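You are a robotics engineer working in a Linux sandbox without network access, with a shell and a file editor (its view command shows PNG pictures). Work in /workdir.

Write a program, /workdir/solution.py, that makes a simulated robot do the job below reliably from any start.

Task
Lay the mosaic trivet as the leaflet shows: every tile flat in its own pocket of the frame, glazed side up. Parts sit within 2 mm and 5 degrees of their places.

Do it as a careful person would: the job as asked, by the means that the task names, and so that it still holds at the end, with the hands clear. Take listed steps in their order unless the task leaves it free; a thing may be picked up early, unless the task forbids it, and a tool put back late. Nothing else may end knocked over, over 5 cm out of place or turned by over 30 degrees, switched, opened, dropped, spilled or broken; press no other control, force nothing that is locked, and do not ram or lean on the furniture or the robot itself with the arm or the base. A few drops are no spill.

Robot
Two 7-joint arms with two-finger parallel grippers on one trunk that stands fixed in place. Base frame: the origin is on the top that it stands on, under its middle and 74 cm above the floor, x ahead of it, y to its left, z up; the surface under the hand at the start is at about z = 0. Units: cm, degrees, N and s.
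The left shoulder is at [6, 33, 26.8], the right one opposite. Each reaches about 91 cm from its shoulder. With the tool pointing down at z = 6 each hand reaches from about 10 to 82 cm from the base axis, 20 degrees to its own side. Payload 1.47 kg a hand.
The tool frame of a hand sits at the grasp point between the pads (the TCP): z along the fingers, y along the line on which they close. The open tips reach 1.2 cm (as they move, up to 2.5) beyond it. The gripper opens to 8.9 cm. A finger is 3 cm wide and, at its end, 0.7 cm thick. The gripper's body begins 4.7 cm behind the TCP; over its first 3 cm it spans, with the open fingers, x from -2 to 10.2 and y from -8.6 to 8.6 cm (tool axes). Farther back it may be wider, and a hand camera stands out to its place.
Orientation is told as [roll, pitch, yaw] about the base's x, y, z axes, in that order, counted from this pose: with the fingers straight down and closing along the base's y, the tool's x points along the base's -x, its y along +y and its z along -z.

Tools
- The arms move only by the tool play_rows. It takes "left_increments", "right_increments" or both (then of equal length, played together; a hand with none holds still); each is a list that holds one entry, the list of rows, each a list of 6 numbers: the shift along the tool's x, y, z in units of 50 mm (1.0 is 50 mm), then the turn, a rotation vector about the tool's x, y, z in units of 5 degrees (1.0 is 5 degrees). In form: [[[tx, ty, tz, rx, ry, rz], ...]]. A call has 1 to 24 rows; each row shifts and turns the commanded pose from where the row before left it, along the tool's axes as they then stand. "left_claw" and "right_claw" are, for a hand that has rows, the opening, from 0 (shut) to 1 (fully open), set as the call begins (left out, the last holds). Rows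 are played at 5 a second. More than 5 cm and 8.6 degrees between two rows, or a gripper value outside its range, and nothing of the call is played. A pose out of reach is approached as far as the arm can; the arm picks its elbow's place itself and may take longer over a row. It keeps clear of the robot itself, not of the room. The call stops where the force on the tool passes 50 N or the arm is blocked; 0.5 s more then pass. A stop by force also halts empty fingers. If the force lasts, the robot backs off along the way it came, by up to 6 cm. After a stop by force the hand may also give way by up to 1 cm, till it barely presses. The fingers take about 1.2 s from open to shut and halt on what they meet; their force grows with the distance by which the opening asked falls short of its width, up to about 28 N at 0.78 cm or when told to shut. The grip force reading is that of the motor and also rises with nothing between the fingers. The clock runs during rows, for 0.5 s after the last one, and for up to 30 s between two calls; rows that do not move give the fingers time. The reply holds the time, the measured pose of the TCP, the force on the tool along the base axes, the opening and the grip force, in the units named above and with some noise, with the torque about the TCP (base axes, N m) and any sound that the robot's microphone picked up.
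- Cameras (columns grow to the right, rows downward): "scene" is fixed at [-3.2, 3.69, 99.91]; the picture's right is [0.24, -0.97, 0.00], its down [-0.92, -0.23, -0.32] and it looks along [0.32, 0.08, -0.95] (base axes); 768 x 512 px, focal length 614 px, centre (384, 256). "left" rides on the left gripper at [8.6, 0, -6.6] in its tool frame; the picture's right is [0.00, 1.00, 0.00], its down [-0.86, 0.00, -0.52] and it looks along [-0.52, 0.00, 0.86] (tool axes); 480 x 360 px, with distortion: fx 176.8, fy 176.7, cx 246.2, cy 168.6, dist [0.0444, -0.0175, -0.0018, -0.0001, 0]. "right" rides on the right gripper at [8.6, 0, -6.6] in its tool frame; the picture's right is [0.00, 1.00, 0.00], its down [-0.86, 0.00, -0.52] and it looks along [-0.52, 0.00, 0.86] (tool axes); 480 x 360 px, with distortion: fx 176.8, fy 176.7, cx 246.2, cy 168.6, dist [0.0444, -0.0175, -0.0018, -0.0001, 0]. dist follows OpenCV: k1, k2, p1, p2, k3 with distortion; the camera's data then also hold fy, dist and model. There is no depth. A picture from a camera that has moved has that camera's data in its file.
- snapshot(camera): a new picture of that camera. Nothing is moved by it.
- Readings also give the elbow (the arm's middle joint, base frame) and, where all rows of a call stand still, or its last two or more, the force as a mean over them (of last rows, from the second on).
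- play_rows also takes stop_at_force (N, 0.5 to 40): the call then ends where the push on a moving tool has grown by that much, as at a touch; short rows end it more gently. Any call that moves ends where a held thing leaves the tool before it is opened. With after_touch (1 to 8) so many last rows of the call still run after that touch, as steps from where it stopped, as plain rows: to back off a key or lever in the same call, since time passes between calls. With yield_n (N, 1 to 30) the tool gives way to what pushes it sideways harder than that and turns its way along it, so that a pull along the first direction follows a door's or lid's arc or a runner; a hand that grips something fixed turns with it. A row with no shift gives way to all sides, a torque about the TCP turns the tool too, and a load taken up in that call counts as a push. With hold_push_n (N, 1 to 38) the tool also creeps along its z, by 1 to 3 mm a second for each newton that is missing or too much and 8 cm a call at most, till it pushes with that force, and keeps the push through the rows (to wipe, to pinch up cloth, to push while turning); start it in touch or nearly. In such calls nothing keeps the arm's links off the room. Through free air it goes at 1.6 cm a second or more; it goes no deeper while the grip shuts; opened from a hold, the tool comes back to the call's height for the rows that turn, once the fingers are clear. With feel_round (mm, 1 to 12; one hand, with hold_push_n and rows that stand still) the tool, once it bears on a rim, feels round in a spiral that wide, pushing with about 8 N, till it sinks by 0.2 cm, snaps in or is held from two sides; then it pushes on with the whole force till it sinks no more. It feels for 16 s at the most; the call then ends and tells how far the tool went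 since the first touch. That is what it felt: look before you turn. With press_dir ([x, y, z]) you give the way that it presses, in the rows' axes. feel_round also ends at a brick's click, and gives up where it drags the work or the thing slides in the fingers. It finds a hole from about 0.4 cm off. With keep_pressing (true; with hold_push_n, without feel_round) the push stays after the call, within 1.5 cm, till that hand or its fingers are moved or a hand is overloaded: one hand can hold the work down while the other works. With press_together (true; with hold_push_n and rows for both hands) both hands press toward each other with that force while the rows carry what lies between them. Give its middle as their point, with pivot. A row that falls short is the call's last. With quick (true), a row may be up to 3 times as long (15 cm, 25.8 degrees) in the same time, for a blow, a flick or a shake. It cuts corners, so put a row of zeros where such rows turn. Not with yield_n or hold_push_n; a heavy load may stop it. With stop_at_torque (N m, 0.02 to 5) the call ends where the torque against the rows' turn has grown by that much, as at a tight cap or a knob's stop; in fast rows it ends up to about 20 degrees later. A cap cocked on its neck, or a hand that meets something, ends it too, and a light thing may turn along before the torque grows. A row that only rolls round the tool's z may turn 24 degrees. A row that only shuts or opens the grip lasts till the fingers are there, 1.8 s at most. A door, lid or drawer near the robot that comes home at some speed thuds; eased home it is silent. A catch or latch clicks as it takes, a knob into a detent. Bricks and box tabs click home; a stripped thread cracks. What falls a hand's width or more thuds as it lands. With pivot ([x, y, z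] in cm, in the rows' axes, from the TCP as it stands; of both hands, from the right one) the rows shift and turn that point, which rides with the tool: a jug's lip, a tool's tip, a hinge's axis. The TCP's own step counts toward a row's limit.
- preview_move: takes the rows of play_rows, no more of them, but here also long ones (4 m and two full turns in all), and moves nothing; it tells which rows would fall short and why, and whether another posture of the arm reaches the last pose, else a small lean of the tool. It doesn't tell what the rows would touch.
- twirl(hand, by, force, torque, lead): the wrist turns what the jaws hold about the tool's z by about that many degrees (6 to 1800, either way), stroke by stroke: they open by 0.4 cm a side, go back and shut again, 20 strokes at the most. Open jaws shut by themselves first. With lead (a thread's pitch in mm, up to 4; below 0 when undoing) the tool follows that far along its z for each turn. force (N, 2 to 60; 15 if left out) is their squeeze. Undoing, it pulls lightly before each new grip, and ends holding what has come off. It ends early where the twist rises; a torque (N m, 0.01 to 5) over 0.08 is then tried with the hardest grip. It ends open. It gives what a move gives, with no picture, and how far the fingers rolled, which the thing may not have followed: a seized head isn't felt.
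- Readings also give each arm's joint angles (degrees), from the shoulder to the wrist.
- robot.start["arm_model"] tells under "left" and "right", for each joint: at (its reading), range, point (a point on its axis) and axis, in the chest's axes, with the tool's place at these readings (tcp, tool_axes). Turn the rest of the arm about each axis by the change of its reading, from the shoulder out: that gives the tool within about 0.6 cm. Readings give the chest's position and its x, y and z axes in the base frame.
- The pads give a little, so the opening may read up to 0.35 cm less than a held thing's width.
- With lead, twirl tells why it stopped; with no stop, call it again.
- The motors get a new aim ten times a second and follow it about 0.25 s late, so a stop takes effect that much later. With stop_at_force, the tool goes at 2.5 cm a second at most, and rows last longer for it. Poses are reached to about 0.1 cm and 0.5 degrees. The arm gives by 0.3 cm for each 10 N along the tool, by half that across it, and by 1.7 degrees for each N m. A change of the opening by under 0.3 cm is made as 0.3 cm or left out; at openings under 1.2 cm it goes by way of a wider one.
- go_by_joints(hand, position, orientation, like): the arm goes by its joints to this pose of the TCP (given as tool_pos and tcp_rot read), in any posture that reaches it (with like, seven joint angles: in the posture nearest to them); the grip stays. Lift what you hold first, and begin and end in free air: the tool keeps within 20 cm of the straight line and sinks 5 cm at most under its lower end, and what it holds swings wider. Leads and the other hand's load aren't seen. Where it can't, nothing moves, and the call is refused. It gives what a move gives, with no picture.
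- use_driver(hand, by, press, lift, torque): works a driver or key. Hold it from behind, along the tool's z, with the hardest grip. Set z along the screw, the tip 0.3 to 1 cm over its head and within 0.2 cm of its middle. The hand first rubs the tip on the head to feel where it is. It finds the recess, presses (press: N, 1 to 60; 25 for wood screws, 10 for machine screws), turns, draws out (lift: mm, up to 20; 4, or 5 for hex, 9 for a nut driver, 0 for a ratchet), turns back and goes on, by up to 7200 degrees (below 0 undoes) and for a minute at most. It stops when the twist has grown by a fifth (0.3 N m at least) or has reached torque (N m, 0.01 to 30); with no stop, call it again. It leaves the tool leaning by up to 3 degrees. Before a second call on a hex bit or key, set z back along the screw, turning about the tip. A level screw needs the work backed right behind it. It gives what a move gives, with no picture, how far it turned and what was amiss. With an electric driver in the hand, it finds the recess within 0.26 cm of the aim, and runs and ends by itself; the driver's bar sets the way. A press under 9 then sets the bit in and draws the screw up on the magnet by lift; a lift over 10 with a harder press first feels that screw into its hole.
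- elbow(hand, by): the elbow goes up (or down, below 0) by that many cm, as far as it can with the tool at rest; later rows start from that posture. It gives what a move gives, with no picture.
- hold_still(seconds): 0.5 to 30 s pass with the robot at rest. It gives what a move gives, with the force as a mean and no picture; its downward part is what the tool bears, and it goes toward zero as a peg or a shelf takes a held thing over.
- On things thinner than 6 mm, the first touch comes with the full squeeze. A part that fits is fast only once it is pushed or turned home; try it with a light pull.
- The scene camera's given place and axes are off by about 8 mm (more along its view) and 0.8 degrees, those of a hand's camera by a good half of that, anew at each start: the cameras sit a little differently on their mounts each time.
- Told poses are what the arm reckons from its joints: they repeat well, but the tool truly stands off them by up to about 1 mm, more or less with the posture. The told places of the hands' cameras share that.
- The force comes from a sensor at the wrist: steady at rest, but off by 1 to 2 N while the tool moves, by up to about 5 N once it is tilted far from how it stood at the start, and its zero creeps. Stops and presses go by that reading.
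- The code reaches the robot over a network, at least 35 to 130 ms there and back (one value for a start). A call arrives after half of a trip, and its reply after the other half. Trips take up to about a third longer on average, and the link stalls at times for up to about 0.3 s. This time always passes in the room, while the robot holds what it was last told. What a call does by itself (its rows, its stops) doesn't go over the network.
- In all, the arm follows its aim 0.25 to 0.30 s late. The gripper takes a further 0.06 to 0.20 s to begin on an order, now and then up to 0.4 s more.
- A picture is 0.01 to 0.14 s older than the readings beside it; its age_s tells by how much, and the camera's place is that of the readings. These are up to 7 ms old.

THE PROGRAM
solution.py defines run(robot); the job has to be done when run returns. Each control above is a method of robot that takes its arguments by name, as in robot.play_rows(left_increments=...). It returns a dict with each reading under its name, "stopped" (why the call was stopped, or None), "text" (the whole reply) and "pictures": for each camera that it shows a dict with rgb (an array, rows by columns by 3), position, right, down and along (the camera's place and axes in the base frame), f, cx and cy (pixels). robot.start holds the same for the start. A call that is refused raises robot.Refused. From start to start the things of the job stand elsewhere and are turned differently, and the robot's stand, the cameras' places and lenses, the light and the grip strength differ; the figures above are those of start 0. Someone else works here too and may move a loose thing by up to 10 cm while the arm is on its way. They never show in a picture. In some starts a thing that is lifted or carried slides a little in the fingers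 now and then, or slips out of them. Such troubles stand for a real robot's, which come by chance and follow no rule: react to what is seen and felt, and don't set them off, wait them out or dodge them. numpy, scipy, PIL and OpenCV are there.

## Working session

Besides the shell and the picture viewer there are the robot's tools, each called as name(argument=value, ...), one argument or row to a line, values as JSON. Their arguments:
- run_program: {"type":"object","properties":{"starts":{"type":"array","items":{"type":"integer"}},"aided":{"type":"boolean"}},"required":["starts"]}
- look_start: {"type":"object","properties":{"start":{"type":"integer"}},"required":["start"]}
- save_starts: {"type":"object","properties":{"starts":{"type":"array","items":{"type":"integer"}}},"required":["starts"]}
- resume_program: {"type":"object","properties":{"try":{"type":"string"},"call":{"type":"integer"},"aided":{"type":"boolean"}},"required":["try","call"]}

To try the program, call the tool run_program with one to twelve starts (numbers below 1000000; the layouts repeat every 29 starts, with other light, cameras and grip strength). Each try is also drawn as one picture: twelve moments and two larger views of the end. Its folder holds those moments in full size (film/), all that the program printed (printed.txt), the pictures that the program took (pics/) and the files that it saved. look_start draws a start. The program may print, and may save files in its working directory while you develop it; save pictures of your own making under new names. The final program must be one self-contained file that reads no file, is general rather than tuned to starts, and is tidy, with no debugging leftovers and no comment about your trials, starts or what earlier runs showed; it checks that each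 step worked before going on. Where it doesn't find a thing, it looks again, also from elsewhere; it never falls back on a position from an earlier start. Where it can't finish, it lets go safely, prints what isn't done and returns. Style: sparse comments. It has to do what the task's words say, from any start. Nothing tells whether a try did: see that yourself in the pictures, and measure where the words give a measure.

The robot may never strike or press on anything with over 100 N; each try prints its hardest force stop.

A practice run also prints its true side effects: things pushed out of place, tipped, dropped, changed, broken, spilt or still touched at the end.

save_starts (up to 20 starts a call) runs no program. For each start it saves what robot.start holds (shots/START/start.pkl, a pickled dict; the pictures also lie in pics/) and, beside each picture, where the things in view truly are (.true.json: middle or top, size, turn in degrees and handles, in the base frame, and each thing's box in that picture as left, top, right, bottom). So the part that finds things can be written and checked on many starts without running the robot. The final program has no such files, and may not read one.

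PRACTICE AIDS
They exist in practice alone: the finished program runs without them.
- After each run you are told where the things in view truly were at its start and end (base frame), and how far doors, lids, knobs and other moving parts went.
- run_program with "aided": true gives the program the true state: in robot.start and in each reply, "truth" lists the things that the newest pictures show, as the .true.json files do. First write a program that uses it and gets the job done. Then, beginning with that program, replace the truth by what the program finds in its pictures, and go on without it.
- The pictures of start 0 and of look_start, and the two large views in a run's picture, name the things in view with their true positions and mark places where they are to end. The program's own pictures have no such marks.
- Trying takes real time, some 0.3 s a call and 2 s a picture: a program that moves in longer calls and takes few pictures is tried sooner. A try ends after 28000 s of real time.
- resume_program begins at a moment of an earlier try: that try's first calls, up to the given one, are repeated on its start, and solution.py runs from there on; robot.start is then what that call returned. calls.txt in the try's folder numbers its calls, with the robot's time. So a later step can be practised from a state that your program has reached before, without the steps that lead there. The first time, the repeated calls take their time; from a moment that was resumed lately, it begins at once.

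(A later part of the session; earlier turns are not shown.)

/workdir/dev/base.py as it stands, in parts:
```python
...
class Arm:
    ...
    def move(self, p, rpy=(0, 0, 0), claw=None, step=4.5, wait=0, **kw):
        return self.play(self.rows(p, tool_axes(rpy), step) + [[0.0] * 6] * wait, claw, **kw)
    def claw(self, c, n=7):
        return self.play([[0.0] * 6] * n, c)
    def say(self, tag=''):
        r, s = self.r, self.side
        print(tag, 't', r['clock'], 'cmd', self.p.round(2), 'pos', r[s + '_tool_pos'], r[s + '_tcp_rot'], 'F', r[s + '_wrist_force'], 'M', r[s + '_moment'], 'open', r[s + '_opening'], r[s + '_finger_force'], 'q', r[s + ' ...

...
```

View /workdir/runs/005_start2/film.png

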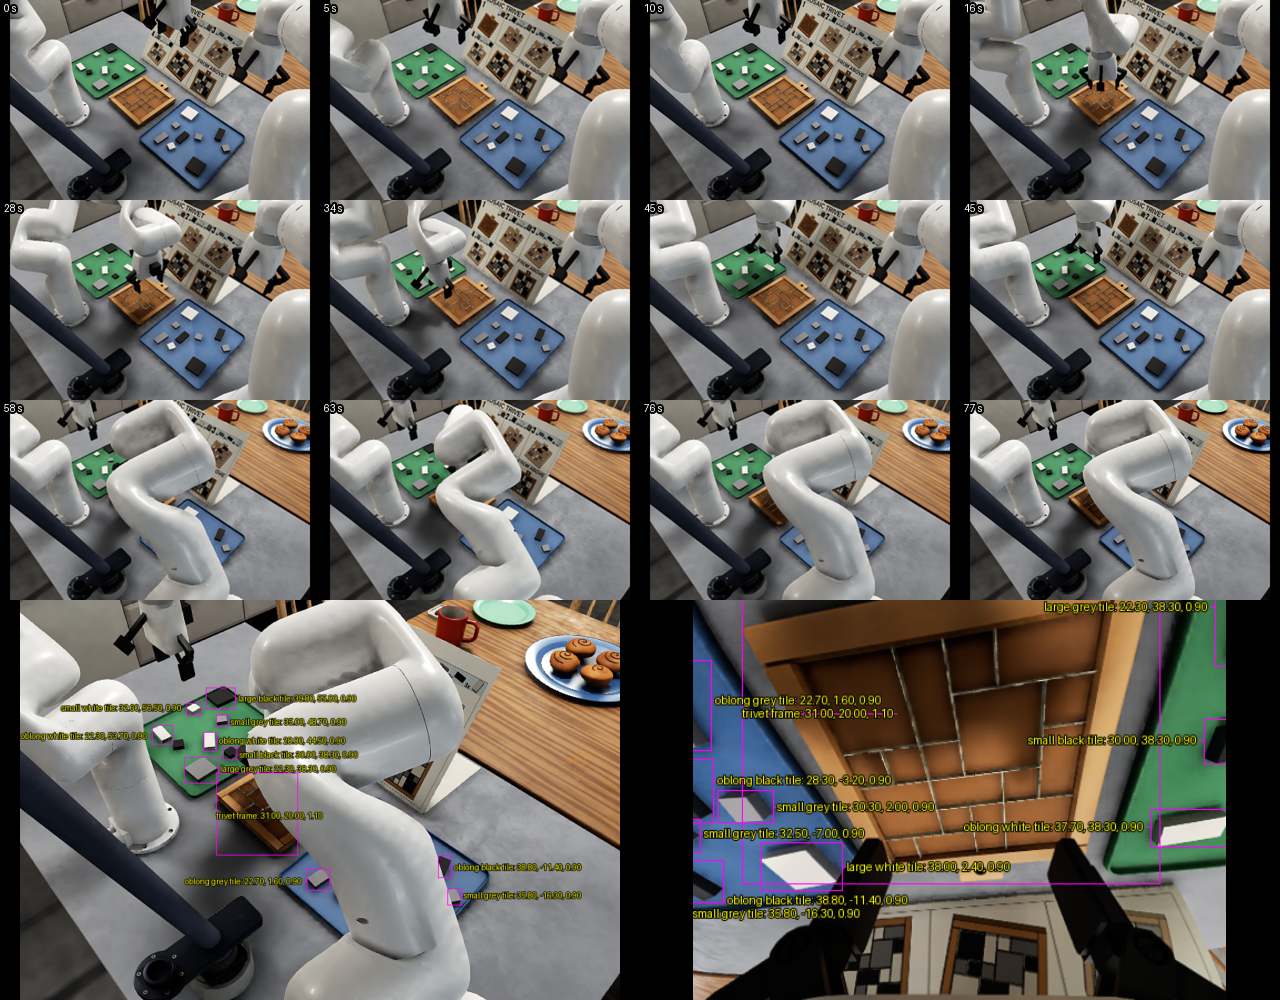

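```bash
cd /workdir/dev; cat > v0.py <<'EOF'
from base import *
import cv2
from scipy import ndimage as ndi
np.set_printoptions(suppress=True,linewidth=200,precision=3)
class View:
    def __init__(s,pic,mount=np.zeros(6)):
        s.pic=pic; s.rgb=pic['rgb'].astype('f4'); s.set(mount)
    def set(s,m,shift=np.zeros(6)):
        A=np.array([s.pic[k] for k in ('right','down','along')]).T
        s.o=s.pic['position']+A@m[:3]+shift[:3]; s.A=Rot.from_rotvec(np.radians(shift[3:])).as_matrix()@A@Rot.from_rotvec(np.radians(m[3:])).as_matrix()
        return s
    def px(s,P):
        c=(P-s.o)@s.A; z=np.maximum(c[...,2],1e-3); x,y=c[...,0]/z,c[...,1]/z
        k1,k2,p1,p2,k3=s.pic.get('dist',np.zeros(5)); r=np.minimum(x*x+y*y,3.5)
        g=1+r*(k1+r*(k2+r*k3))
        return np.stack([s.pic['f']*(x*g+2*p1*x*y+p2*(r+2*x*x))+s.pic['cx']-OFF,s.pic.get('fy',s.pic['f'])*(y*g+p1*(r+2*y*y)+2*p2*x*y)+s.pic['cy']-OFF],-1)
    def at(s,uv,im=None):
        im=s.rgb if im is None else im
        return cv2.remap(im,uv[...,0].astype('f4'),uv[...,1].astype('f4'),cv2.INTER_CUBIC)
OFF=0.5
EOF
python3 -c "
from v0 import *
log=pickle.load(open('../runs/005_start2/log.pkl','rb'))
V=[View(r['pictures'][c]) for t,c,r in log if t=='frame']
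u,v=np.meshgrid(np.linspace(12,-12,600),np.linspace(13,-11,600))
P=np.stack([31+v,20+u,u*0+2.1],-1)
ims=[V[k].at(V[k].px(P)) for k in (0,1,3,6,19,21)]
cv2.imwrite('../v/a.png',np.vstack([np.hstack(ims[:3]),np.hstack(ims[3:])])[:,:,::-1].clip(0,255).astype('u1'))
"
```

```text
(no output)
```

View /workdir/v/a.png

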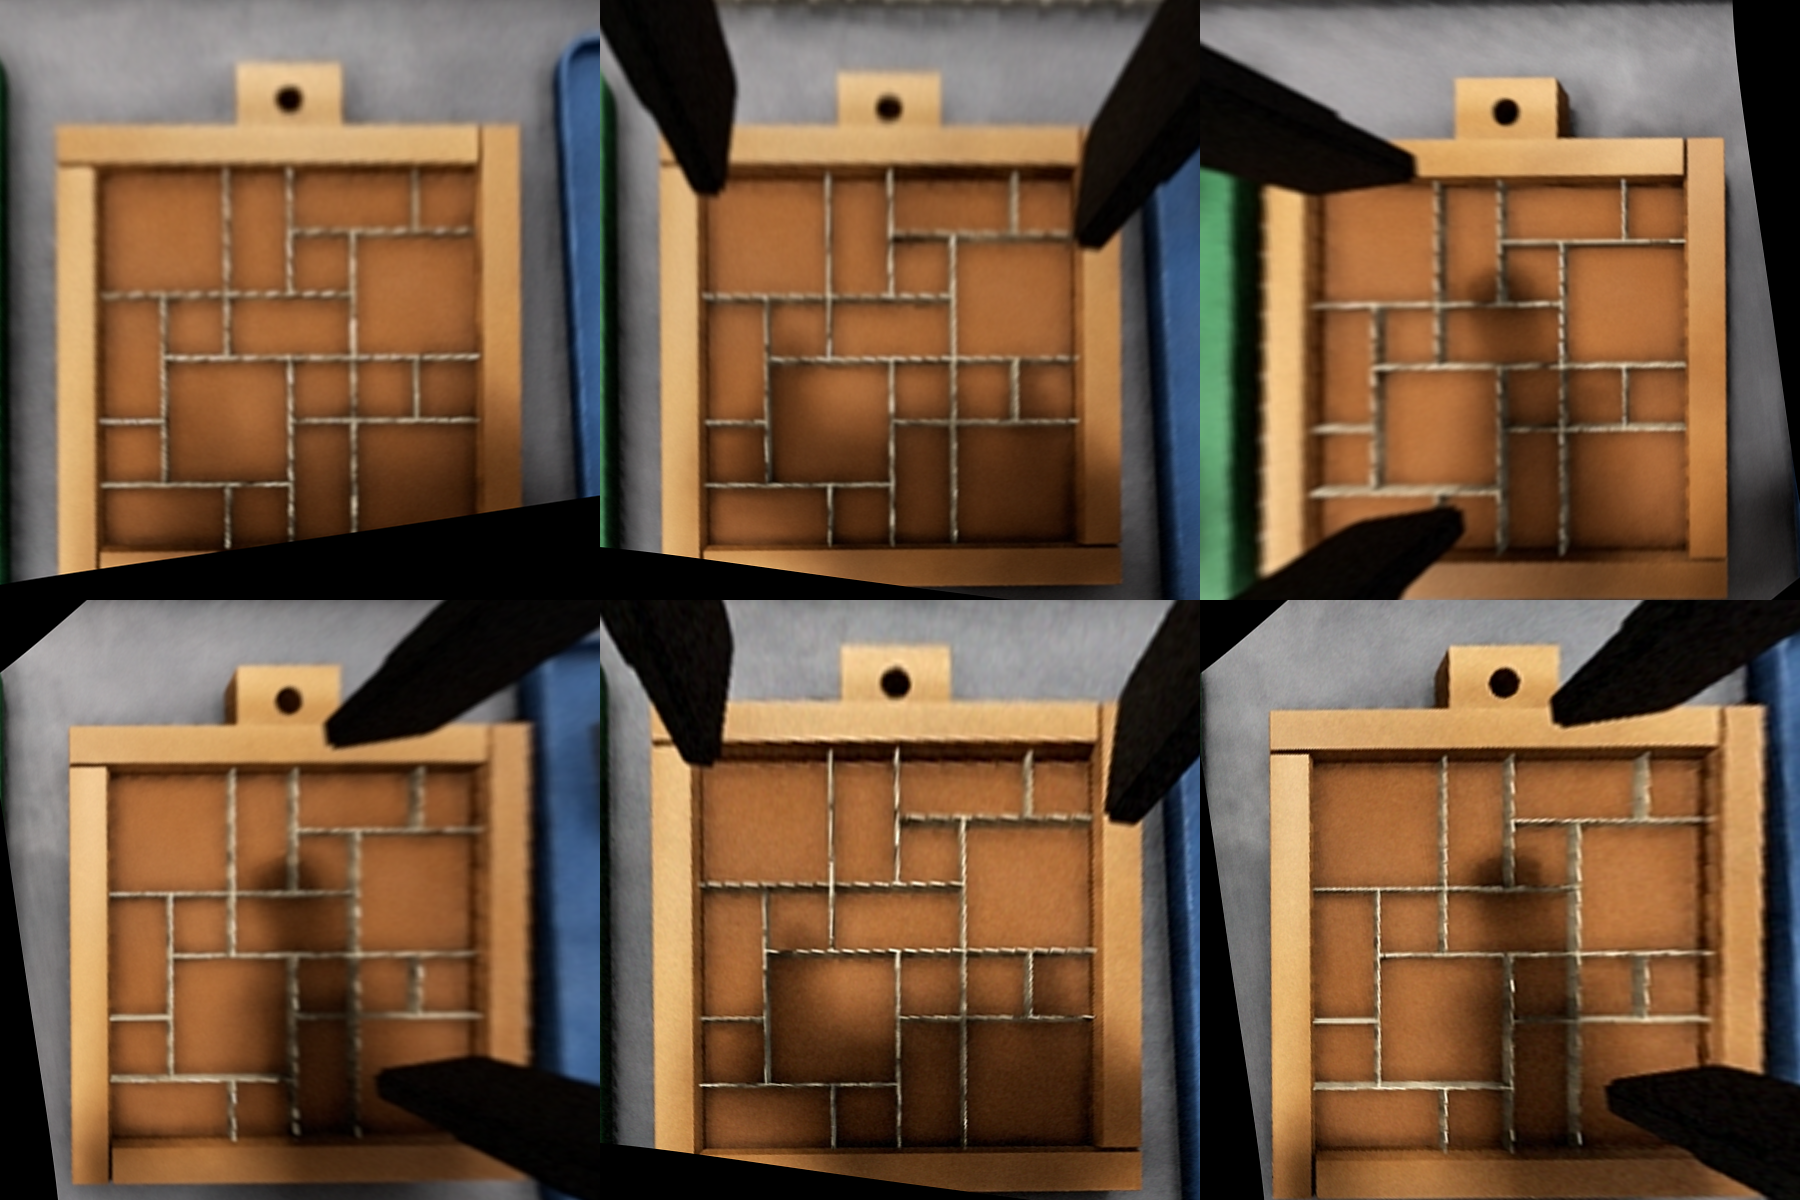

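```bash
cd /workdir/dev; cat > ba.py <<'EOF'
from v0 import *
import sys
log=pickle.load(open('../runs/005_start2/log.pkl','rb'))
E=[(c,r) for t,c,r in log if t=='frame']
keep=[0,1,2,3,4,5,6,7,8,9,10,15,16,18,19,20,21,22,23,25,28]
V=[View(E[k][1]['pictures'][E[k][0]]) for k in keep]; side=[int(E[k][0]=='right') for k in keep]
ids=np.array([list(r) for r in 'aabccd aabeff ghiiff gjjklm njjopp qqropp'.split()])
C=np.array([29.5,20,0])
# geometry: half outer, pitch, rib mid z, inner half, rib dx, rib dy
def model(g):
    P,N,K=[],[],[]
    t=np.linspace(-.76,.76,36)
    for n in ([1,0,0],[0,1,0],[-1,0,0],[0,-1,0]):
        n=np.array(n,float); d=np.array([-n[1],n[0],0])
        for s in t:
            if not(n[0]==1 and abs(s)<0.4):
                P.append(n*g[0]+d*s*9.4+[0,0,2.1]);N.append(n);K.append(0)
            P.append(n*g[3]+d*s*9.4+[0,0,2.1]);N.append(-n);K.append(2)
    for i in range(6):
        for j in range(6):
            for s in (-.25,-.12,0,.12,.25):
                if i<5 and ids[i,j]!=ids[i+1,j]: P.append([(2-i)*g[1]+g[4],(2.5-j+s)*g[1],g[2]]);N.append([1,0,0]);K.append(1)
                if j<5 and ids[i,j]!=ids[i,j+1]: P.append([(2.5-i+s)*g[1],(2-j)*g[1]+g[5],g[2]]);N.append([0,1,0]);K.append(1)
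    return np.array(P,float),np.array(N,float),np.array(K)
def measure(v,P,N,K,R):
    uv=v.px(P); d=v.px(P+0.01*np.cross(N,[0,0,1]))-uv; n=np.stack([-d[:,1],d[:,0]],1); n/=np.linalg.norm(n,axis=1)[:,None]+1e-12
    n*=np.sign(((v.px(P+0.01*N)-uv)*n).sum(1))[:,None]
    s=np.arange(-R-4,R+4.01,0.25)
    pr=v.at(uv[:,None]+s[None,:,None]*n[:,None])
    e=-ndi.gaussian_filter1d(pr[...,0]-pr[...,2],2.5,axis=1,order=1)*4
    rd=-ndi.gaussian_filter1d(pr[...,2]-0.3*pr[...,0],7,axis=1,order=2)*50
    e=np.where(K[:,None]==1,rd,e)[:,16:-16]; s=s[16:-16]
    k=e.argmax(1).clip(1,len(s)-2); i=np.arange(len(k)); a,b,c=e[i,k-1],e[i,k],e[i,k+1]
    off=s[k]+0.25*0.5*(a-c)/np.minimum(a-2*b+c,-1e-6)
    ok=(b>5)&(b>=a)&(b>=c)&(uv[:,0]>6)&(uv[:,0]<474)&(uv[:,1]>6)&(uv[:,1]<300)&~((uv[:,1]>190)&(abs(uv[:,0]-246)>60))&((P-v.o)@v.A[:,2]>1)
    return uv+off[:,None]*n,n,ok
g=np.array([9.4,2.6,1.7,7.85,0,0]); M=np.zeros((2,6)); S=np.zeros((len(V),6)); F=np.zeros((2,4))
M[0,:3]=[0,0.0,-0.2];M[1,:3]=[0,-0.2,0.5]
def place(P,f): return P@Rot.from_euler('z',f[3],degrees=True).as_matrix().T+C+f[:3]
for it,R in enumerate([14,10,6,4,2,2,2]):
    P,N,K=model(g)
    obs=[measure(v.set(M[s],S[i]),place(P,F[s]),N,K,R) for i,(v,s) in enumerate(zip(V,side))]
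    J=np.array([model(g+np.eye(6)[k])[0]-P for k in range(6)])
    free=it>=4
    def un(x): return x[:12].reshape(2,6),x[12:20].reshape(2,4),x[20:26],(x[26:].reshape(-1,6) if free else S)
    def f(x):
        M_,F_,dg,S_=un(x); Q=P+np.tensordot(dg,J,1); r=[]
        for i,(v,s,(t,n,ok)) in enumerate(zip(V,side,obs)):
            e=(((v.set(M_[s],S_[i]).px(place(Q,F_[s]))-t)*n).sum(1)*np.where(K==2,0.05,1))[ok]
            c=R/5; r.append(np.sign(e)*c*np.sqrt(np.log1p((e/c)**2)))
        return np.r_[np.concatenate(r),dg*(0.1 if it>2 else 1000),(S_/[.05,.05,.05,.1,.1,.1]).ravel()*0.5,(M_/.4).ravel()*.5,F_[:,2]*100]
    x=least_squares(f,np.r_[M.ravel(),F.ravel(),np.zeros(6),S.ravel() if free else []],max_nfev=12).x
    M,F,dg,S=un(x); g=g+dg
    print(it,g,M,F,sep='\n')
P,N,K=model(g)
for i,(v,s) in enumerate(zip(V,side)):
    Q=place(P,F[s]); t,n,ok=measure(v.set(M[s],S[i]),Q,N,K,2)
    e=((t-v.px(Q))*n).sum(1)
    print(keep[i],S[i],[[round(float(np.median(e[m])),2) if (m:=ok&(K==k)&(N@d>.9)).sum()>4 else None for d in ([1,0,0],[0,1,0],[-1,0,0],[0,-1,0])] for k in (0,2)],[round(float(1.48*np.median(abs(e[ok&(K==k)]))),2) for k in range(3)])
pickle.dump((g,M,F,S,keep),open('ba.pkl','wb'))
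u,w=np.meshgrid(np.linspace(11,-11,660),np.linspace(11,-11,660))
ims=[V[k].at(V[k].px(place(np.stack([w,u,u*0+2.1],-1),F[side[k]]))) for k in (1,3,6,14,16,17)]
cv2.imwrite('../v/a.png',np.vstack([np.hstack(ims[:3]),np.hstack(ims[3:])])[:,:,::-1].clip(0,255).astype('u1'))
EOF
time python3 ba.py | tail -42
```

```text
 [-0.048 -0.36   0.352  0.37  -0.6    0.03 ]]
[[ 0.003  0.103 -0.    -0.014]
 [ 0.072 -0.065  0.     0.045]]
4
[9.395 2.6   1.843 7.857 0.027 0.006]
[[-0.096 -0.109 -0.347  0.128 -0.599  0.043]
 [-0.103 -0.349  0.332  0.409 -0.515 -0.044]]
[[-0.006  0.091 -0.     0.02 ]
 [ 0.048 -0.096  0.     0.157]]
5
[9.395 2.6   1.843 7.868 0.027 0.006]
[[-0.096 -0.109 -0.346  0.13  -0.599  0.04 ]
 [-0.102 -0.35   0.332  0.407 -0.516 -0.037]]
[[-0.006  0.09  -0.     0.023]
 [ 0.047 -0.096  0.     0.15 ]]
6
[9.395 2.6   1.843 7.869 0.027 0.006]
[[-0.096 -0.109 -0.346  0.129 -0.599  0.041]
 [-0.102 -0.35   0.332  0.407 -0.515 -0.038]]
[[-0.006  0.091 -0.     0.022]
 [ 0.047 -0.095  0.     0.151]]
0 [ 0.008 -0.018 -0.     0.006  0.005  0.035] [[0.06, 0.0, None, 0.02], [None, 0.95, -0.08, 0.17]] [0.1, 0.14, 0.3]
1 [-0.012  0.001  0.011 -0.036  0.02  -0.015] [[-0.05, 0.0, -0.09, 0.05], [-0.05, -0.72, 0.11, 0.13]] [0.15, 0.23, 0.29]
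2 [ 0.019  0.004 -0.001 -0.043  0.056 -0.017] [[-0.34, 0.08, -0.1, 0.05], [-0.2, -0.11, 0.19, 0.68]] [0.16, 0.23, 0.41]
3 [ 0.023  0.041 -0.01  -0.129  0.106  0.012] [[-0.06, 0.12, -0.12, 0.06], [0.14, 0.86, 0.13, 0.94]] [0.14, 0.32, 0.74]
4 [-0.003 -0.002 -0.041  0.022  0.041  0.004] [[-0.02, 0.02, -0.0, 0.13], [0.1, None, 0.07, 0.4]] [0.12, 0.2, 0.37]
5 [-0.017 -0.009 -0.001 -0.042  0.02  -0.   ] [[-0.27, 0.07, -0.06, -0.01], [-0.09, -0.51, 0.2, 0.08]] [0.13, 0.28, 0.33]
6 [ 0.021 -0.012  0.038  0.043  0.028 -0.021] [[0.09, 0.02, -0.04, 0.17], [-0.32, 0.57, -0.09, 0.18]] [0.11, 0.27, 0.51]
7 [-0.002  0.005  0.02  -0.086 -0.013  0.03 ] [[0.02, 0.06, 0.09, -0.05], [0.13, 0.32, -0.11, -0.07]] [0.13, 0.2, 0.33]
8 [ 0.03  -0.015  0.042 -0.009  0.018  0.013] [[None, -0.11, 0.09, 0.13], [0.46, 0.63, None, 0.29]] [0.2, 0.32, 0.61]
9 [-0.035 -0.016  0.002  0.012 -0.058  0.001] [[-0.3, -0.0, -0.02, None], [-0.1, None, 0.67, 0.0]] [0.15, 0.44, 0.6]
10 [-0.012  0.001 -0.033  0.002  0.03  -0.009] [[-0.65, 0.19, -0.07, None], [-0.18, None, -0.01, 0.38]] [0.23, 0.2, 0.35]
15 [-0.013  0.02  -0.03  -0.085 -0.093 -0.033] [[-0.05, None, None, -0.04], [None, None, 0.09, 0.75]] [0.31, 0.28, 0.3]
16 [-0.008 -0.     0.008 -0.079  0.004 -0.02 ] [[-0.12, -0.01, -0.07, -0.04], [-0.06, -0.21, 0.18, -0.11]] [0.13, 0.21, 0.32]
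18 [-0.006  0.     0.006 -0.011  0.051  0.015] [[0.03, -0.02, None, -0.03], [None, -0.18, 0.05, -0.01]] [0.09, 0.2, 0.35]
19 [ 0.009  0.004 -0.015 -0.012  0.014 -0.002] [[-0.14, -0.02, -0.07, 0.01], [-0.52, 0.24, 0.07, -0.19]] [0.1, 0.33, 0.44]
20 [ 0.013 -0.004 -0.001  0.004  0.007  0.001] [[-0.17, -0.06, 0.07, 0.17], [-0.47, 0.3, 0.08, -0.09]] [0.15, 0.28, 0.46]
21 [-0.01  -0.018  0.002 -0.047 -0.042  0.001] [[0.01, 0.04, 0.03, 0.07], [-0.15, 0.22, -0.23, -0.12]] [0.12, 0.38, 0.44]
22 [-0.003 -0.011 -0.014 -0.115 -0.032  0.039] [[0.04, 0.08, 0.09, -0.06], [-0.4, 0.18, -0.22, -0.25]] [0.13, 0.23, 0.49]
23 [ 0.005  0.035  0.038 -0.006  0.026 -0.034] [[-0.08, 0.0, None, None], [None, -0.21, -0.14, -0.24]] [0.12, 0.33, 0.31]
25 [-0.011 -0.01  -0.027 -0.033  0.078 -0.015] [[-0.94, None, 0.09, -0.13], [-0.57, 1.46, 0.73, None]] [0.23, 0.35, 0.97]
28 [ 0.002  0.004  0.005 -0.025  0.048 -0.019] [[-0.11, -0.04, -0.06, -0.05], [-0.32, -0.4, 0.1, -0.09]] [0.16, 0.34, 0.39]
real	0m28.053s
user	0m34.845s
sys	0m0.744s
```

```bash
cd /workdir; cat dev/base.py > solution.py; cat >> solution.py <<'EOF'

def run(robot):
    L, R = Arm(robot, 'left'), Arm(robot, 'right')
    log = []
    def snap(c, tag):
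        r = robot.snapshot(camera=c); log.append((tag, c, r))
    def creep(A, x, y, z, zmin, step=0.03, lim=2.5):
        out = []
        A.move([x, y, z], wait=3)
        f0 = A.r[A.side + '_wrist_force'][2]
        while z > zmin:
            z -= step
            A.move([x, y, z], wait=3)
            f = A.r[A.side + '_wrist_force'][2] - f0
            out.append((round(z, 2), round(float(A.pos[2]), 2), round(f, 1)))
            if abs(f) > lim: break
        print('creep', x, y, A.r[A.side + '_opening'], out[-8:], A.r[A.side + '_moment'])
    def touch(A, x, y, z, zmin):
        A.move([x, y, z], wait=2)
        r = A.move([x, y, zmin], step=0.06, stop_at_force=2.0); A.say('touch')
        z = A.pos[2]
        creep(A, x, y, z + 0.2, z - 0.2)
        A.move([x, y, z + 1.5])
        return r
    L.move([35, 45, 30], (0, 0, 60))
    R.move([37, -9, 6])
    for op in (0, 2.4, 3.4, 5.0, 6.0):
        R.claw(op / 8.9)
        r = touch(R, 37, -9, 3.4, 2.0)
    print(r['text'])
    R.move([35.7, -2.4, 6], (0, 0, -7), claw=3.6 / 8.9, wait=2); snap('right', 'pre')
    R.move([35.7, -2.4, 3.55], (0, 0, -7), wait=3); R.say('down'); snap('right', 'down')
    R.claw(0); R.say('shut'); snap('right', 'shut')
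    R.move([35.7, -2.4, 6.5], (0, 0, -7), wait=2); R.say('up'); snap('right', 'up')
    R.move([34.5 - 2.6, 15 + 2.6, 6.5], wait=2); R.say('over'); snap('right', 'over')
    touch(R, 34.5 - 2.6, 15 + 2.6, 5.5, 4.0)
    R.move([34.5, 15 - 2.6, 6.5])
    touch(R, 34.5, 15 - 2.6, 5.8, 4.0)
    R.move([34.5 - 8.6, 15, 6.5])
    touch(R, 34.5 - 8.6, 15, 5.8, 4.0)
    snap('right', 'after')
    R.move([20, 15, 6.5])
    touch(R, 20, 15, 4, 2.5)
    R.move([20, 15, 6.5])
    R.move([35.7, -2.4, 6.5])
    touch(R, 35.7, -2.4, 4.5, 3)
    snap('right', 'after')
    R.claw(3.0 / 8.9); R.say('open')
    R.move([35.7, -2.4, 10])
    pickle.dump(log, open('log.pkl', 'wb'))
EOF
```

```text
(no output)
```

run_program(
  starts=[0],
  aided=true,
)

```text
start 0: the program ran to its end; ended at 218 s after 150 calls; force stops 1, the hardest at 50 N; side effects: none; picture: runs/006_start0/film.png
truly, at the start (base frame, cm): trivet frame middle [36.0, 15.0, 1.1], turned -90.0 degrees; large black tile middle [42.7, 48.7, 0.9], turned -4.0 degrees; large white tile middle [43.4, -2.4, 0.9], turned -86.0 degrees; large grey tile middle [27.3, 33.3, 0.9], turned -88.0 degrees; large black tile middle [27.8, -17.7, 0.9], turned 6.0 degrees; oblong white tile middle [42.7, 33.3, 0.9], turned -84.0 degrees; oblong black tile middle [46.5, -9.0, 0.9], turned -91.0 degrees; oblong white tile middle [26.0, 40.2, 0.9], turned 152.0 degrees; oblong black tile middle [31.0, -9.7, 0.9], turned 29.0 degrees; oblong white tile middle [30.4, 51.7, 0.9], turned 89.0 degrees; oblong grey tile middle [28.0, -2.3, 0.9], turned -7.0 degrees; small grey tile middle [40.6, 39.7, 0.9], turned 170.0 degrees; small grey tile middle [42.0, -12.2, 0.9], turned -126.0 degrees; small white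 tile middle [35.5, 45.5, 0.9], turned 106.0 degrees; small grey tile middle [35.7, -2.4, 0.9], turned -97.0 degrees; small black tile middle [35.0, 33.3, 0.9], turned -86.0 degrees
truly, at the end (base frame, cm): trivet frame middle [36.0, 15.0, 1.1], turned -90.0 degrees; large black tile middle [42.7, 48.7, 0.9], turned -4.0 degrees; large white tile middle [43.4, -2.4, 0.9], turned -86.0 degrees; large grey tile middle [27.3, 33.3, 0.9], turned -88.0 degrees; large black tile middle [27.8, -17.7, 0.9], turned 6.0 degrees; oblong white tile middle [42.7, 33.3, 0.9], turned -84.0 degrees; oblong black tile middle [46.5, -9.0, 0.9], turned -91.0 degrees; oblong white tile middle [26.0, 40.2, 0.9], turned 152.0 degrees; oblong black tile middle [37.6, -6.5, 0.9], turned 29.0 degrees; oblong white tile middle [30.4, 51.7, 0.9], turned 89.0 degrees; oblong grey tile middle [28.0, -2.3, 0.9], turned -7.0 degrees; small grey tile middle [40.6, 39.7, 0.9], turned 170.0 degrees; small grey tile middle [42.0, -12.2, 0.9], turned -126.0 degrees; small white tile middle [35.5, 45.5, 0.9], turned 106.0 degrees; small grey tile middle [35.6, -2.4, 0.9], turned -90.0 degrees; small black tile middle [35.0, 33.3, 0.9], turned -86.0 degrees
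): the force on the tool changed by as much as was asked; the commanded pose now lies on the row's line, as far along as the tool got
creep 34.5 12.4 2.37 [(np.float64(5.01), 5.07, -0.2), (np.float64(4.98), 4.95, 0.3), (np.float64(4.95), 4.95, 0.5), (np.float64(4.92), 4.95, 0.5), (np.float64(4.89), 4.95, 2.3), (np.float64(4.86), 4.95, 2.2), (np.float64(4.83), 4.95, 2.2), (np.float64(4.8), 4.95, 4.4)] [-0.02, -0.01, 0.0]
touch t 150.6 cmd [25.88 15.02  5.18] pos [25.88, 15.02, 5.18] [-0.2, 0.0, -0.1] F [0.2, -0.3, 0.3] M [0.03, 0.02, 0.0] open 2.37 27.7 q [103.0, 29.9, -37.6, 115.5, 26.2, 43.3, -130.4] stopped in row 13 (right hand): the force on the tool changed by as much as was asked; the commanded pose now lies on the row's line, as far along as the tool got
creep 25.9 15 2.37 [(np.float64(5.29), 5.27, 0.1), (np.float64(5.26), 5.27, -0.2), (np.float64(5.23), 5.27, 0.1), (np.float64(5.2), 5.17, 0.8), (np.float64(5.17), 5.17, 0.5), (np.float64(5.14), 5.17, 0.7), (np.float64(5.11), 5.17, 0.4), (np.float64(5.08), 5.17, 2.6)] [0.03, 0.03, 0.0]
touch t 174.0 cmd [20.04 15.01  3.1 ] pos [20.04, 15.01, 3.1] [0.1, 0.1, -0.1] F [0.4, -0.4, 0.2] M [0.04, 0.05, 0.0] open 2.37 27.6 q [107.7, 28.7, -34.6, 120.7, 26.6, 38.1, -124.9] stopped in row 18 (right hand): the force on the tool changed by as much as was asked; the commanded pose now lies on the row's line, as far along as the tool got
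creep 20 15 2.37 [(np.float64(3.21), 3.18, 0.0), (np.float64(3.18), 3.18, 0.1), (np.float64(3.15), 3.18, 0.0), (np.float64(3.12), 3.1, 0.7), (np.float64(3.09), 3.1, 0.9), (np.float64(3.06), 3.1, 0.9), (np.float64(3.03), 3.1, 0.9), (np.float64(3.0), 3.1, 2.8)] [0.1, 0.0, 0.0]
touch t 199.1 cmd [35.8  -2.41  3.51] pos [35.8, -2.41, 3.51] [0.0, -0.1, -0.1] F [0.1, -0.5, 0.3] M [0.07, 0.0, 0.01] open 2.37 27.6 q [91.9, 18.1, -44.3, 137.1, 24.0, 31.9, -151.6] stopped in row 19 (right hand): the force on the tool changed by as much as was asked; the commanded pose now lies on the row's line, as far along as the tool got
creep 35.7 -2.4 2.37 [(np.float64(3.65), 3.6, -0.1), (np.float64(3.62), 3.6, -0.1), (np.float64(3.59), 3.6, -0.2), (np.float64(3.56), 3.6, -0.1), (np.float64(3.53), 3.52, 0.4), (np.float64(3.5), 3.52, 0.5), (np.float64(3.47), 3.52, 0.6), (np.float64(3.44), 3.52, 2.7)] [0.04, 0.02, 0.0]
open t 216.8 cmd [35.7  -2.4   5.01] pos [35.61, -2.41, 4.96] [0.0, -0.1, 0.4] F [0.2, -0.6, -0.3] M [0.08, 0.03, 0.0] open 2.95 0.0 q [93.5, 15.1, -46.3, 137.5, 19.8, 33.4, -148.9] None
```

```bash
cd /workdir; sed 's/np.float64//g' runs/006_start0/printed.txt | grep -v '^left\|^right\|^chest' | cut -c1-300 | head -22;  python3 -c "
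import pickle,numpy as np,cv2
log=pickle.load(open('runs/006_start0/log.pkl','rb'))
I=[r['pictures'][c]['rgb'][::-1,::-1,::-1] for t,c,r in log if c!='scene']
z=lambda im,x,y,g=.6:cv2.resize((255*(im[y:y+150,x:x+150]/255.)**g).astype('u1'),None,fx=4,fy=4,interpolation=cv2.INTER_NEAREST)
ims=[z(i,160,70) for i in I]
cv2.imwrite('v/a.png',np.vstack([np.hstack(ims[:3]),np.hstack(ims[3:6])]))
"
```

```text
touch t 9.6 cmd [36.98 -9.08  3.87] pos [36.98, -9.08, 3.87] [-0.2, 0.4, 0.2] F [0.5, -0.7, 1.7] M [0.12, 0.0, -0.01] open 0.6 0.1 q [96.5, 13.6, -56.4, 144.1, 22.9, 30.6, -159.3] stopped in row 1 (right hand): the force on the tool changed by as much as was asked; the commanded pose now lies on the
creep 37 -9 0.56 [((4.04), 3.97, 0.1), ((4.01), 3.97, -0.1), ((3.98), 3.88, 0.0), ((3.95), 3.88, -0.1), ((3.92), 3.88, -0.1), ((3.89), 3.88, 0.0), ((3.86), 3.86, 2.8)] [0.12, 0.0, 0.0]
touch t 26.8 cmd [37.07 -8.68  3.83] pos [37.07, -8.68, 3.83] [0.7, -0.1, 0.3] F [-0.2, -1.4, 2.5] M [0.08, 0.0, 0.01] open 2.39 0.0 q [95.1, 13.3, -54.7, 144.3, 23.5, 29.5, -159.7] stopped in row 2 (right hand): the force on the tool changed by as much as was asked; the commanded pose now lies on t
creep 37 -9 2.39 [((4.0), 3.96, -0.1), ((3.97), 3.88, 0.6), ((3.94), 3.88, 1.0), ((3.91), 3.88, 0.7), ((3.88), 3.88, 0.9), ((3.85), 3.88, 3.0)] [0.07, 0.04, 0.03]
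touch t 42.6 cmd [37.22 -8.77  3.81] pos [37.22, -8.77, 3.81] [0.6, -0.1, 0.0] F [0.1, -1.3, 2.4] M [0.08, 0.04, 0.01] open 3.4 0.1 q [94.0, 13.2, -53.8, 144.2, 22.9, 29.4, -159.2] stopped in row 3 (right hand): the force on the tool changed by as much as was asked; the commanded pose now lies on th
creep 37 -9 3.4 [((3.98), 3.93, 0.1), ((3.95), 3.93, 0.1), ((3.92), 3.83, 0.3), ((3.89), 3.83, 0.5), ((3.86), 3.83, 0.5), ((3.83), 3.82, 3.0)] [0.11, 0.05, 0.02]
touch t 58.6 cmd [37.12 -8.95  3.64] pos [37.12, -8.95, 3.64] [0.3, -0.3, 0.1] F [0.4, -0.8, 2.0] M [0.19, 0.03, -0.01] open 5.0 0.1 q [93.2, 13.0, -53.0, 144.6, 22.0, 28.8, -158.5] stopped in row 4 (right hand): the force on the tool changed by as much as was asked; the commanded pose now lies on t
creep 37 -9 5.0 [((3.81), 3.76, 0.0), ((3.78), 3.76, -0.1), ((3.75), 3.65, 0.4), ((3.72), 3.65, 0.2), ((3.69), 3.65, 0.3), ((3.66), 3.64, 2.8)] [0.18, -0.01, 0.02]
touch t 74.3 cmd [36.9  -8.97  3.47] pos [36.9, -8.97, 3.47] [0.0, 0.4, 0.1] F [0.0, -1.2, 1.2] M [0.13, -0.04, -0.01] open 6.01 0.2 q [92.2, 13.2, -52.0, 144.3, 21.9, 29.6, -158.4] stopped in row 2 (right hand): the force on the tool changed by as much as was asked; the commanded pose now lies on t
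creep 37 -9 6.01 [((3.64), 3.63, 0.0), ((3.61), 3.63, 0.0), ((3.58), 3.53, 0.0), ((3.55), 3.53, -0.2), ((3.52), 3.53, -0.3), ((3.49), 3.49, 0.6), ((3.46), 3.49, 0.5), ((3.43), 3.48, 2.6)] [0.14, -0.04, 0.04]
clock: 74.3
stops so far: 1, the hardest at 50 N
stopped in row 2 (right hand): the force on the tool changed by as much as was asked; the commanded pose now lies on the row's line, as far along as the tool got
down t 91.2 cmd [35.7  -2.4   3.55] pos [35.69, -2.51, 3.52] [-0.4, -0.2, -7.1] F [-0.2, -0.6, -0.4] M [0.08, -0.04, 0.01] open 3.6 0.0 q [95.3, 19.2, -47.5, 137.0, 25.9, 32.7, -145.7] None
shut t 94.0 cmd [35.7  -2.4   3.55] pos [35.69, -2.51, 3.52] [-0.4, -0.2, -7.1] F [-0.1, -0.6, 0.1] M [0.08, -0.02, 0.01] open 2.37 27.9 q [95.3, 19.2, -47.5, 137.0, 25.8, 32.7, -145.7] None
up t 95.4 cmd [35.7 -2.4  6.5] pos [35.63, -2.4, 6.43] [-0.4, -0.2, -7.1] F [0.1, -0.3, -0.3] M [0.04, 0.0, 0.0] open 2.37 27.4 q [99.2, 13.7, -52.4, 137.0, 17.9, 36.1, -139.9] None
over t 97.5 cmd [31.9 17.6  6.5] pos [31.88, 17.61, 6.23] [-0.6, 0.0, 0.0] F [-0.1, -0.5, -0.2] M [0.08, -0.03, 0.0] open 2.37 28.1 q [95.8, 37.6, -38.2, 102.2, 28.7, 51.0, -135.4] None
touch t 102.5 cmd [31.92 17.55  4.57] pos [31.92, 17.55, 4.57] [-0.6, 0.0, -0.1] F [-0.4, -0.6, 0.6] M [0.07, -0.05, 0.01] open 2.37 28.3 q [94.7, 39.1, -36.7, 102.4, 29.5, 49.1, -135.9] stopped in row 15 (right hand): the force on the tool changed by as much as was asked; the commanded pose now lie
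creep 31.9 17.6 2.37 [((4.71), 4.74, 0.0), ((4.68), 4.66, 0.1), ((4.65), 4.66, -0.1), ((4.62), 4.66, 0.0), ((4.59), 4.55, 0.8), ((4.56), 4.55, 0.9), ((4.53), 4.55, 1.1), ((4.5), 4.54, 3.0)] [0.03, -0.02, 0.0]
touch t 124.0 cmd [34.51 12.41  4.99] pos [34.51, 12.41, 4.99] [0.3, -0.2, 0.0] F [-0.2, -0.8, 0.5] M [0.11, -0.03, 0.01] open 2.37 27.4 q [93.2, 33.1, -38.3, 111.8, 28.8, 44.5, -141.5] stopped in row 15 (right hand): the force on the tool changed by as much as was asked; the commanded pose now lies
creep 34.5 12.4 2.37 [((5.01), 5.07, -0.2), ((4.98), 4.95, 0.3), ((4.95), 4.95, 0.5), ((4.92), 4.95, 0.5), ((4.89), 4.95, 2.3), ((4.86), 4.95, 2.2), ((4.83), 4.95, 2.2), ((4.8), 4.95, 4.4)] [-0.02, -0.01, 0.0]
touch t 150.6 cmd [25.88 15.02  5.18] pos [25.88, 15.02, 5.18] [-0.2, 0.0, -0.1] F [0.2, -0.3, 0.3] M [0.03, 0.02, 0.0] open 2.37 27.7 q [103.0, 29.9, -37.6, 115.5, 26.2, 43.3, -130.4] stopped in row 13 (right hand): the force on the tool changed by as much as was asked; the commanded pose now lies 
```

View /workdir/v/a.png

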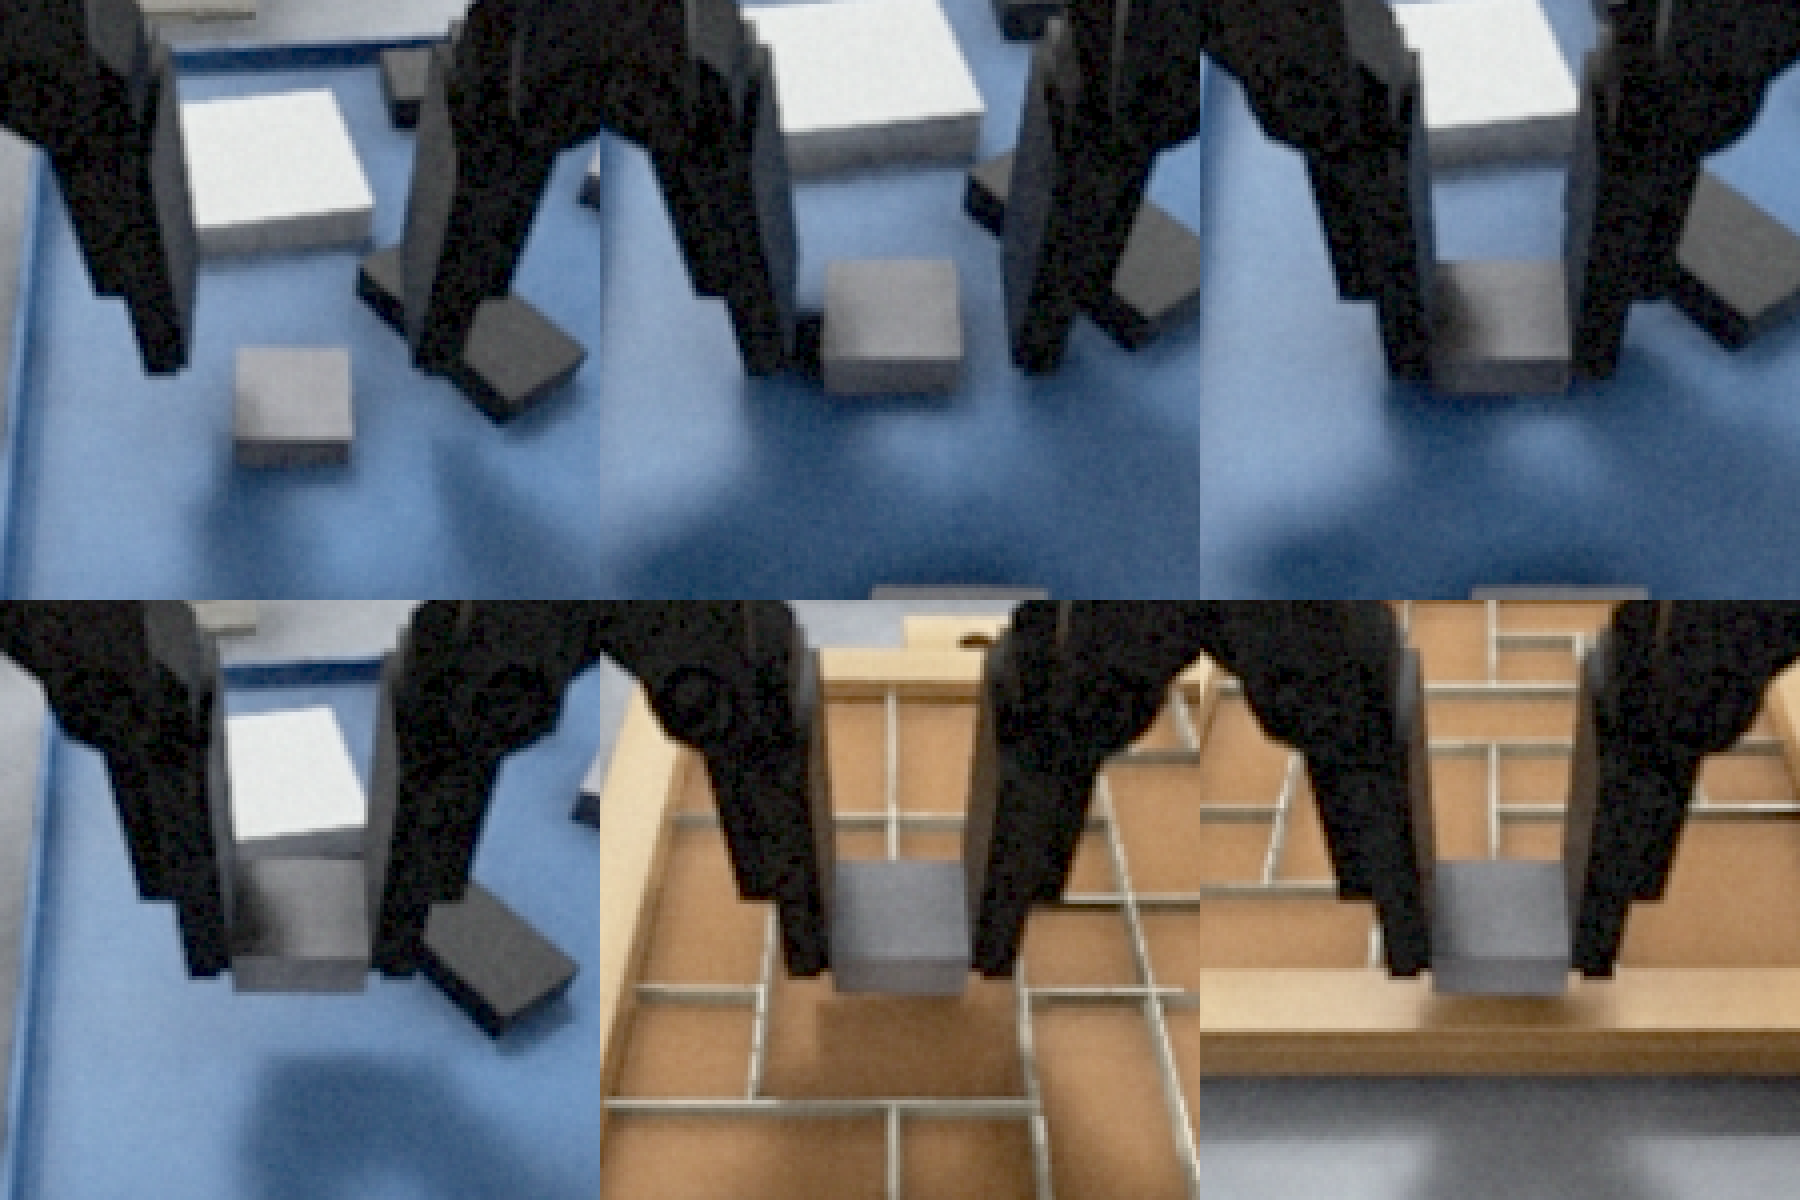

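View /workdir/runs/006_start0/film.png

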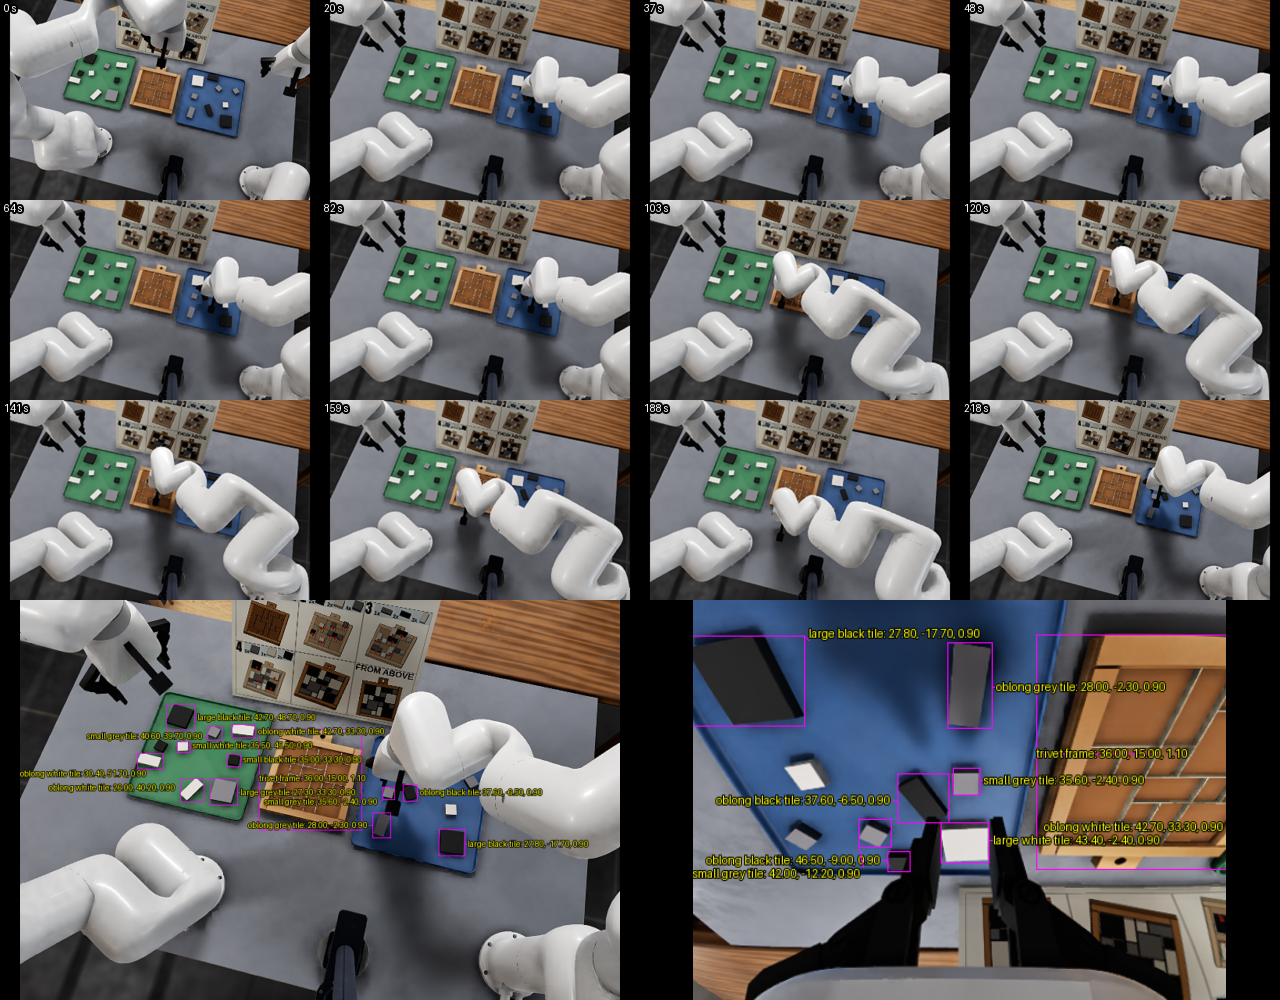

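```bash
cd /workdir; cat dev/base.py > solution.py; cat >> solution.py <<'EOF'

def run(robot):
    L, R = Arm(robot, 'left'), Arm(robot, 'right')
    L.move([35, 45, 30], (0, 0, 60))
    c = np.array([34.5, 15, 7.0])
    def go(d, rpy=(0, 0, 0), wait=0, tag='', **kw):
        R.move(c + d, rpy, wait=wait, **kw)
        print(tag, np.round(d, 2), np.round(rpy, 2), '->', (R.pos - c).round(2), 'err', (R.pos - c - d).round(2), (np.array(R.r['right_tcp_rot']) - rpy).round(1), R.r['clock'])
    go([0, 0, 0]); go([0, 0, 0]); go([0, 0, 0], wait=5)
    for k in list(range(1, 8)) + list(range(6, -1, -1)): go([0.04 * k, 0, 0], tag='x')
    for k in list(range(1, 8)) + list(range(6, -1, -1)): go([0, 0.04 * k, 0], tag='y')
    for k in list(range(1, 6)) + list(range(4, -1, -1)): go([0, 0, 0], (0, 0, 0.2 * k), tag='yaw')
    for k in range(5):
        go([0.03 * k, 0, 1], tag='up'); go([0.03 * k, 0, 0], tag='dn')
    for k in range(5):
        go([0, 0.03 * k, 1], tag='up'); go([0, 0.03 * k, 0], step=0.12, stop_at_force=3, tag='dnslow')
    for k in range(10):
        go([0, 0, 1 - 0.15 * k], tag='stair')
    for k in range(10):
        go([0.02 * k, -0.02 * k, 1 - 0.15 * k], tag='stair2')
EOF
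```

```text
(no output)
```

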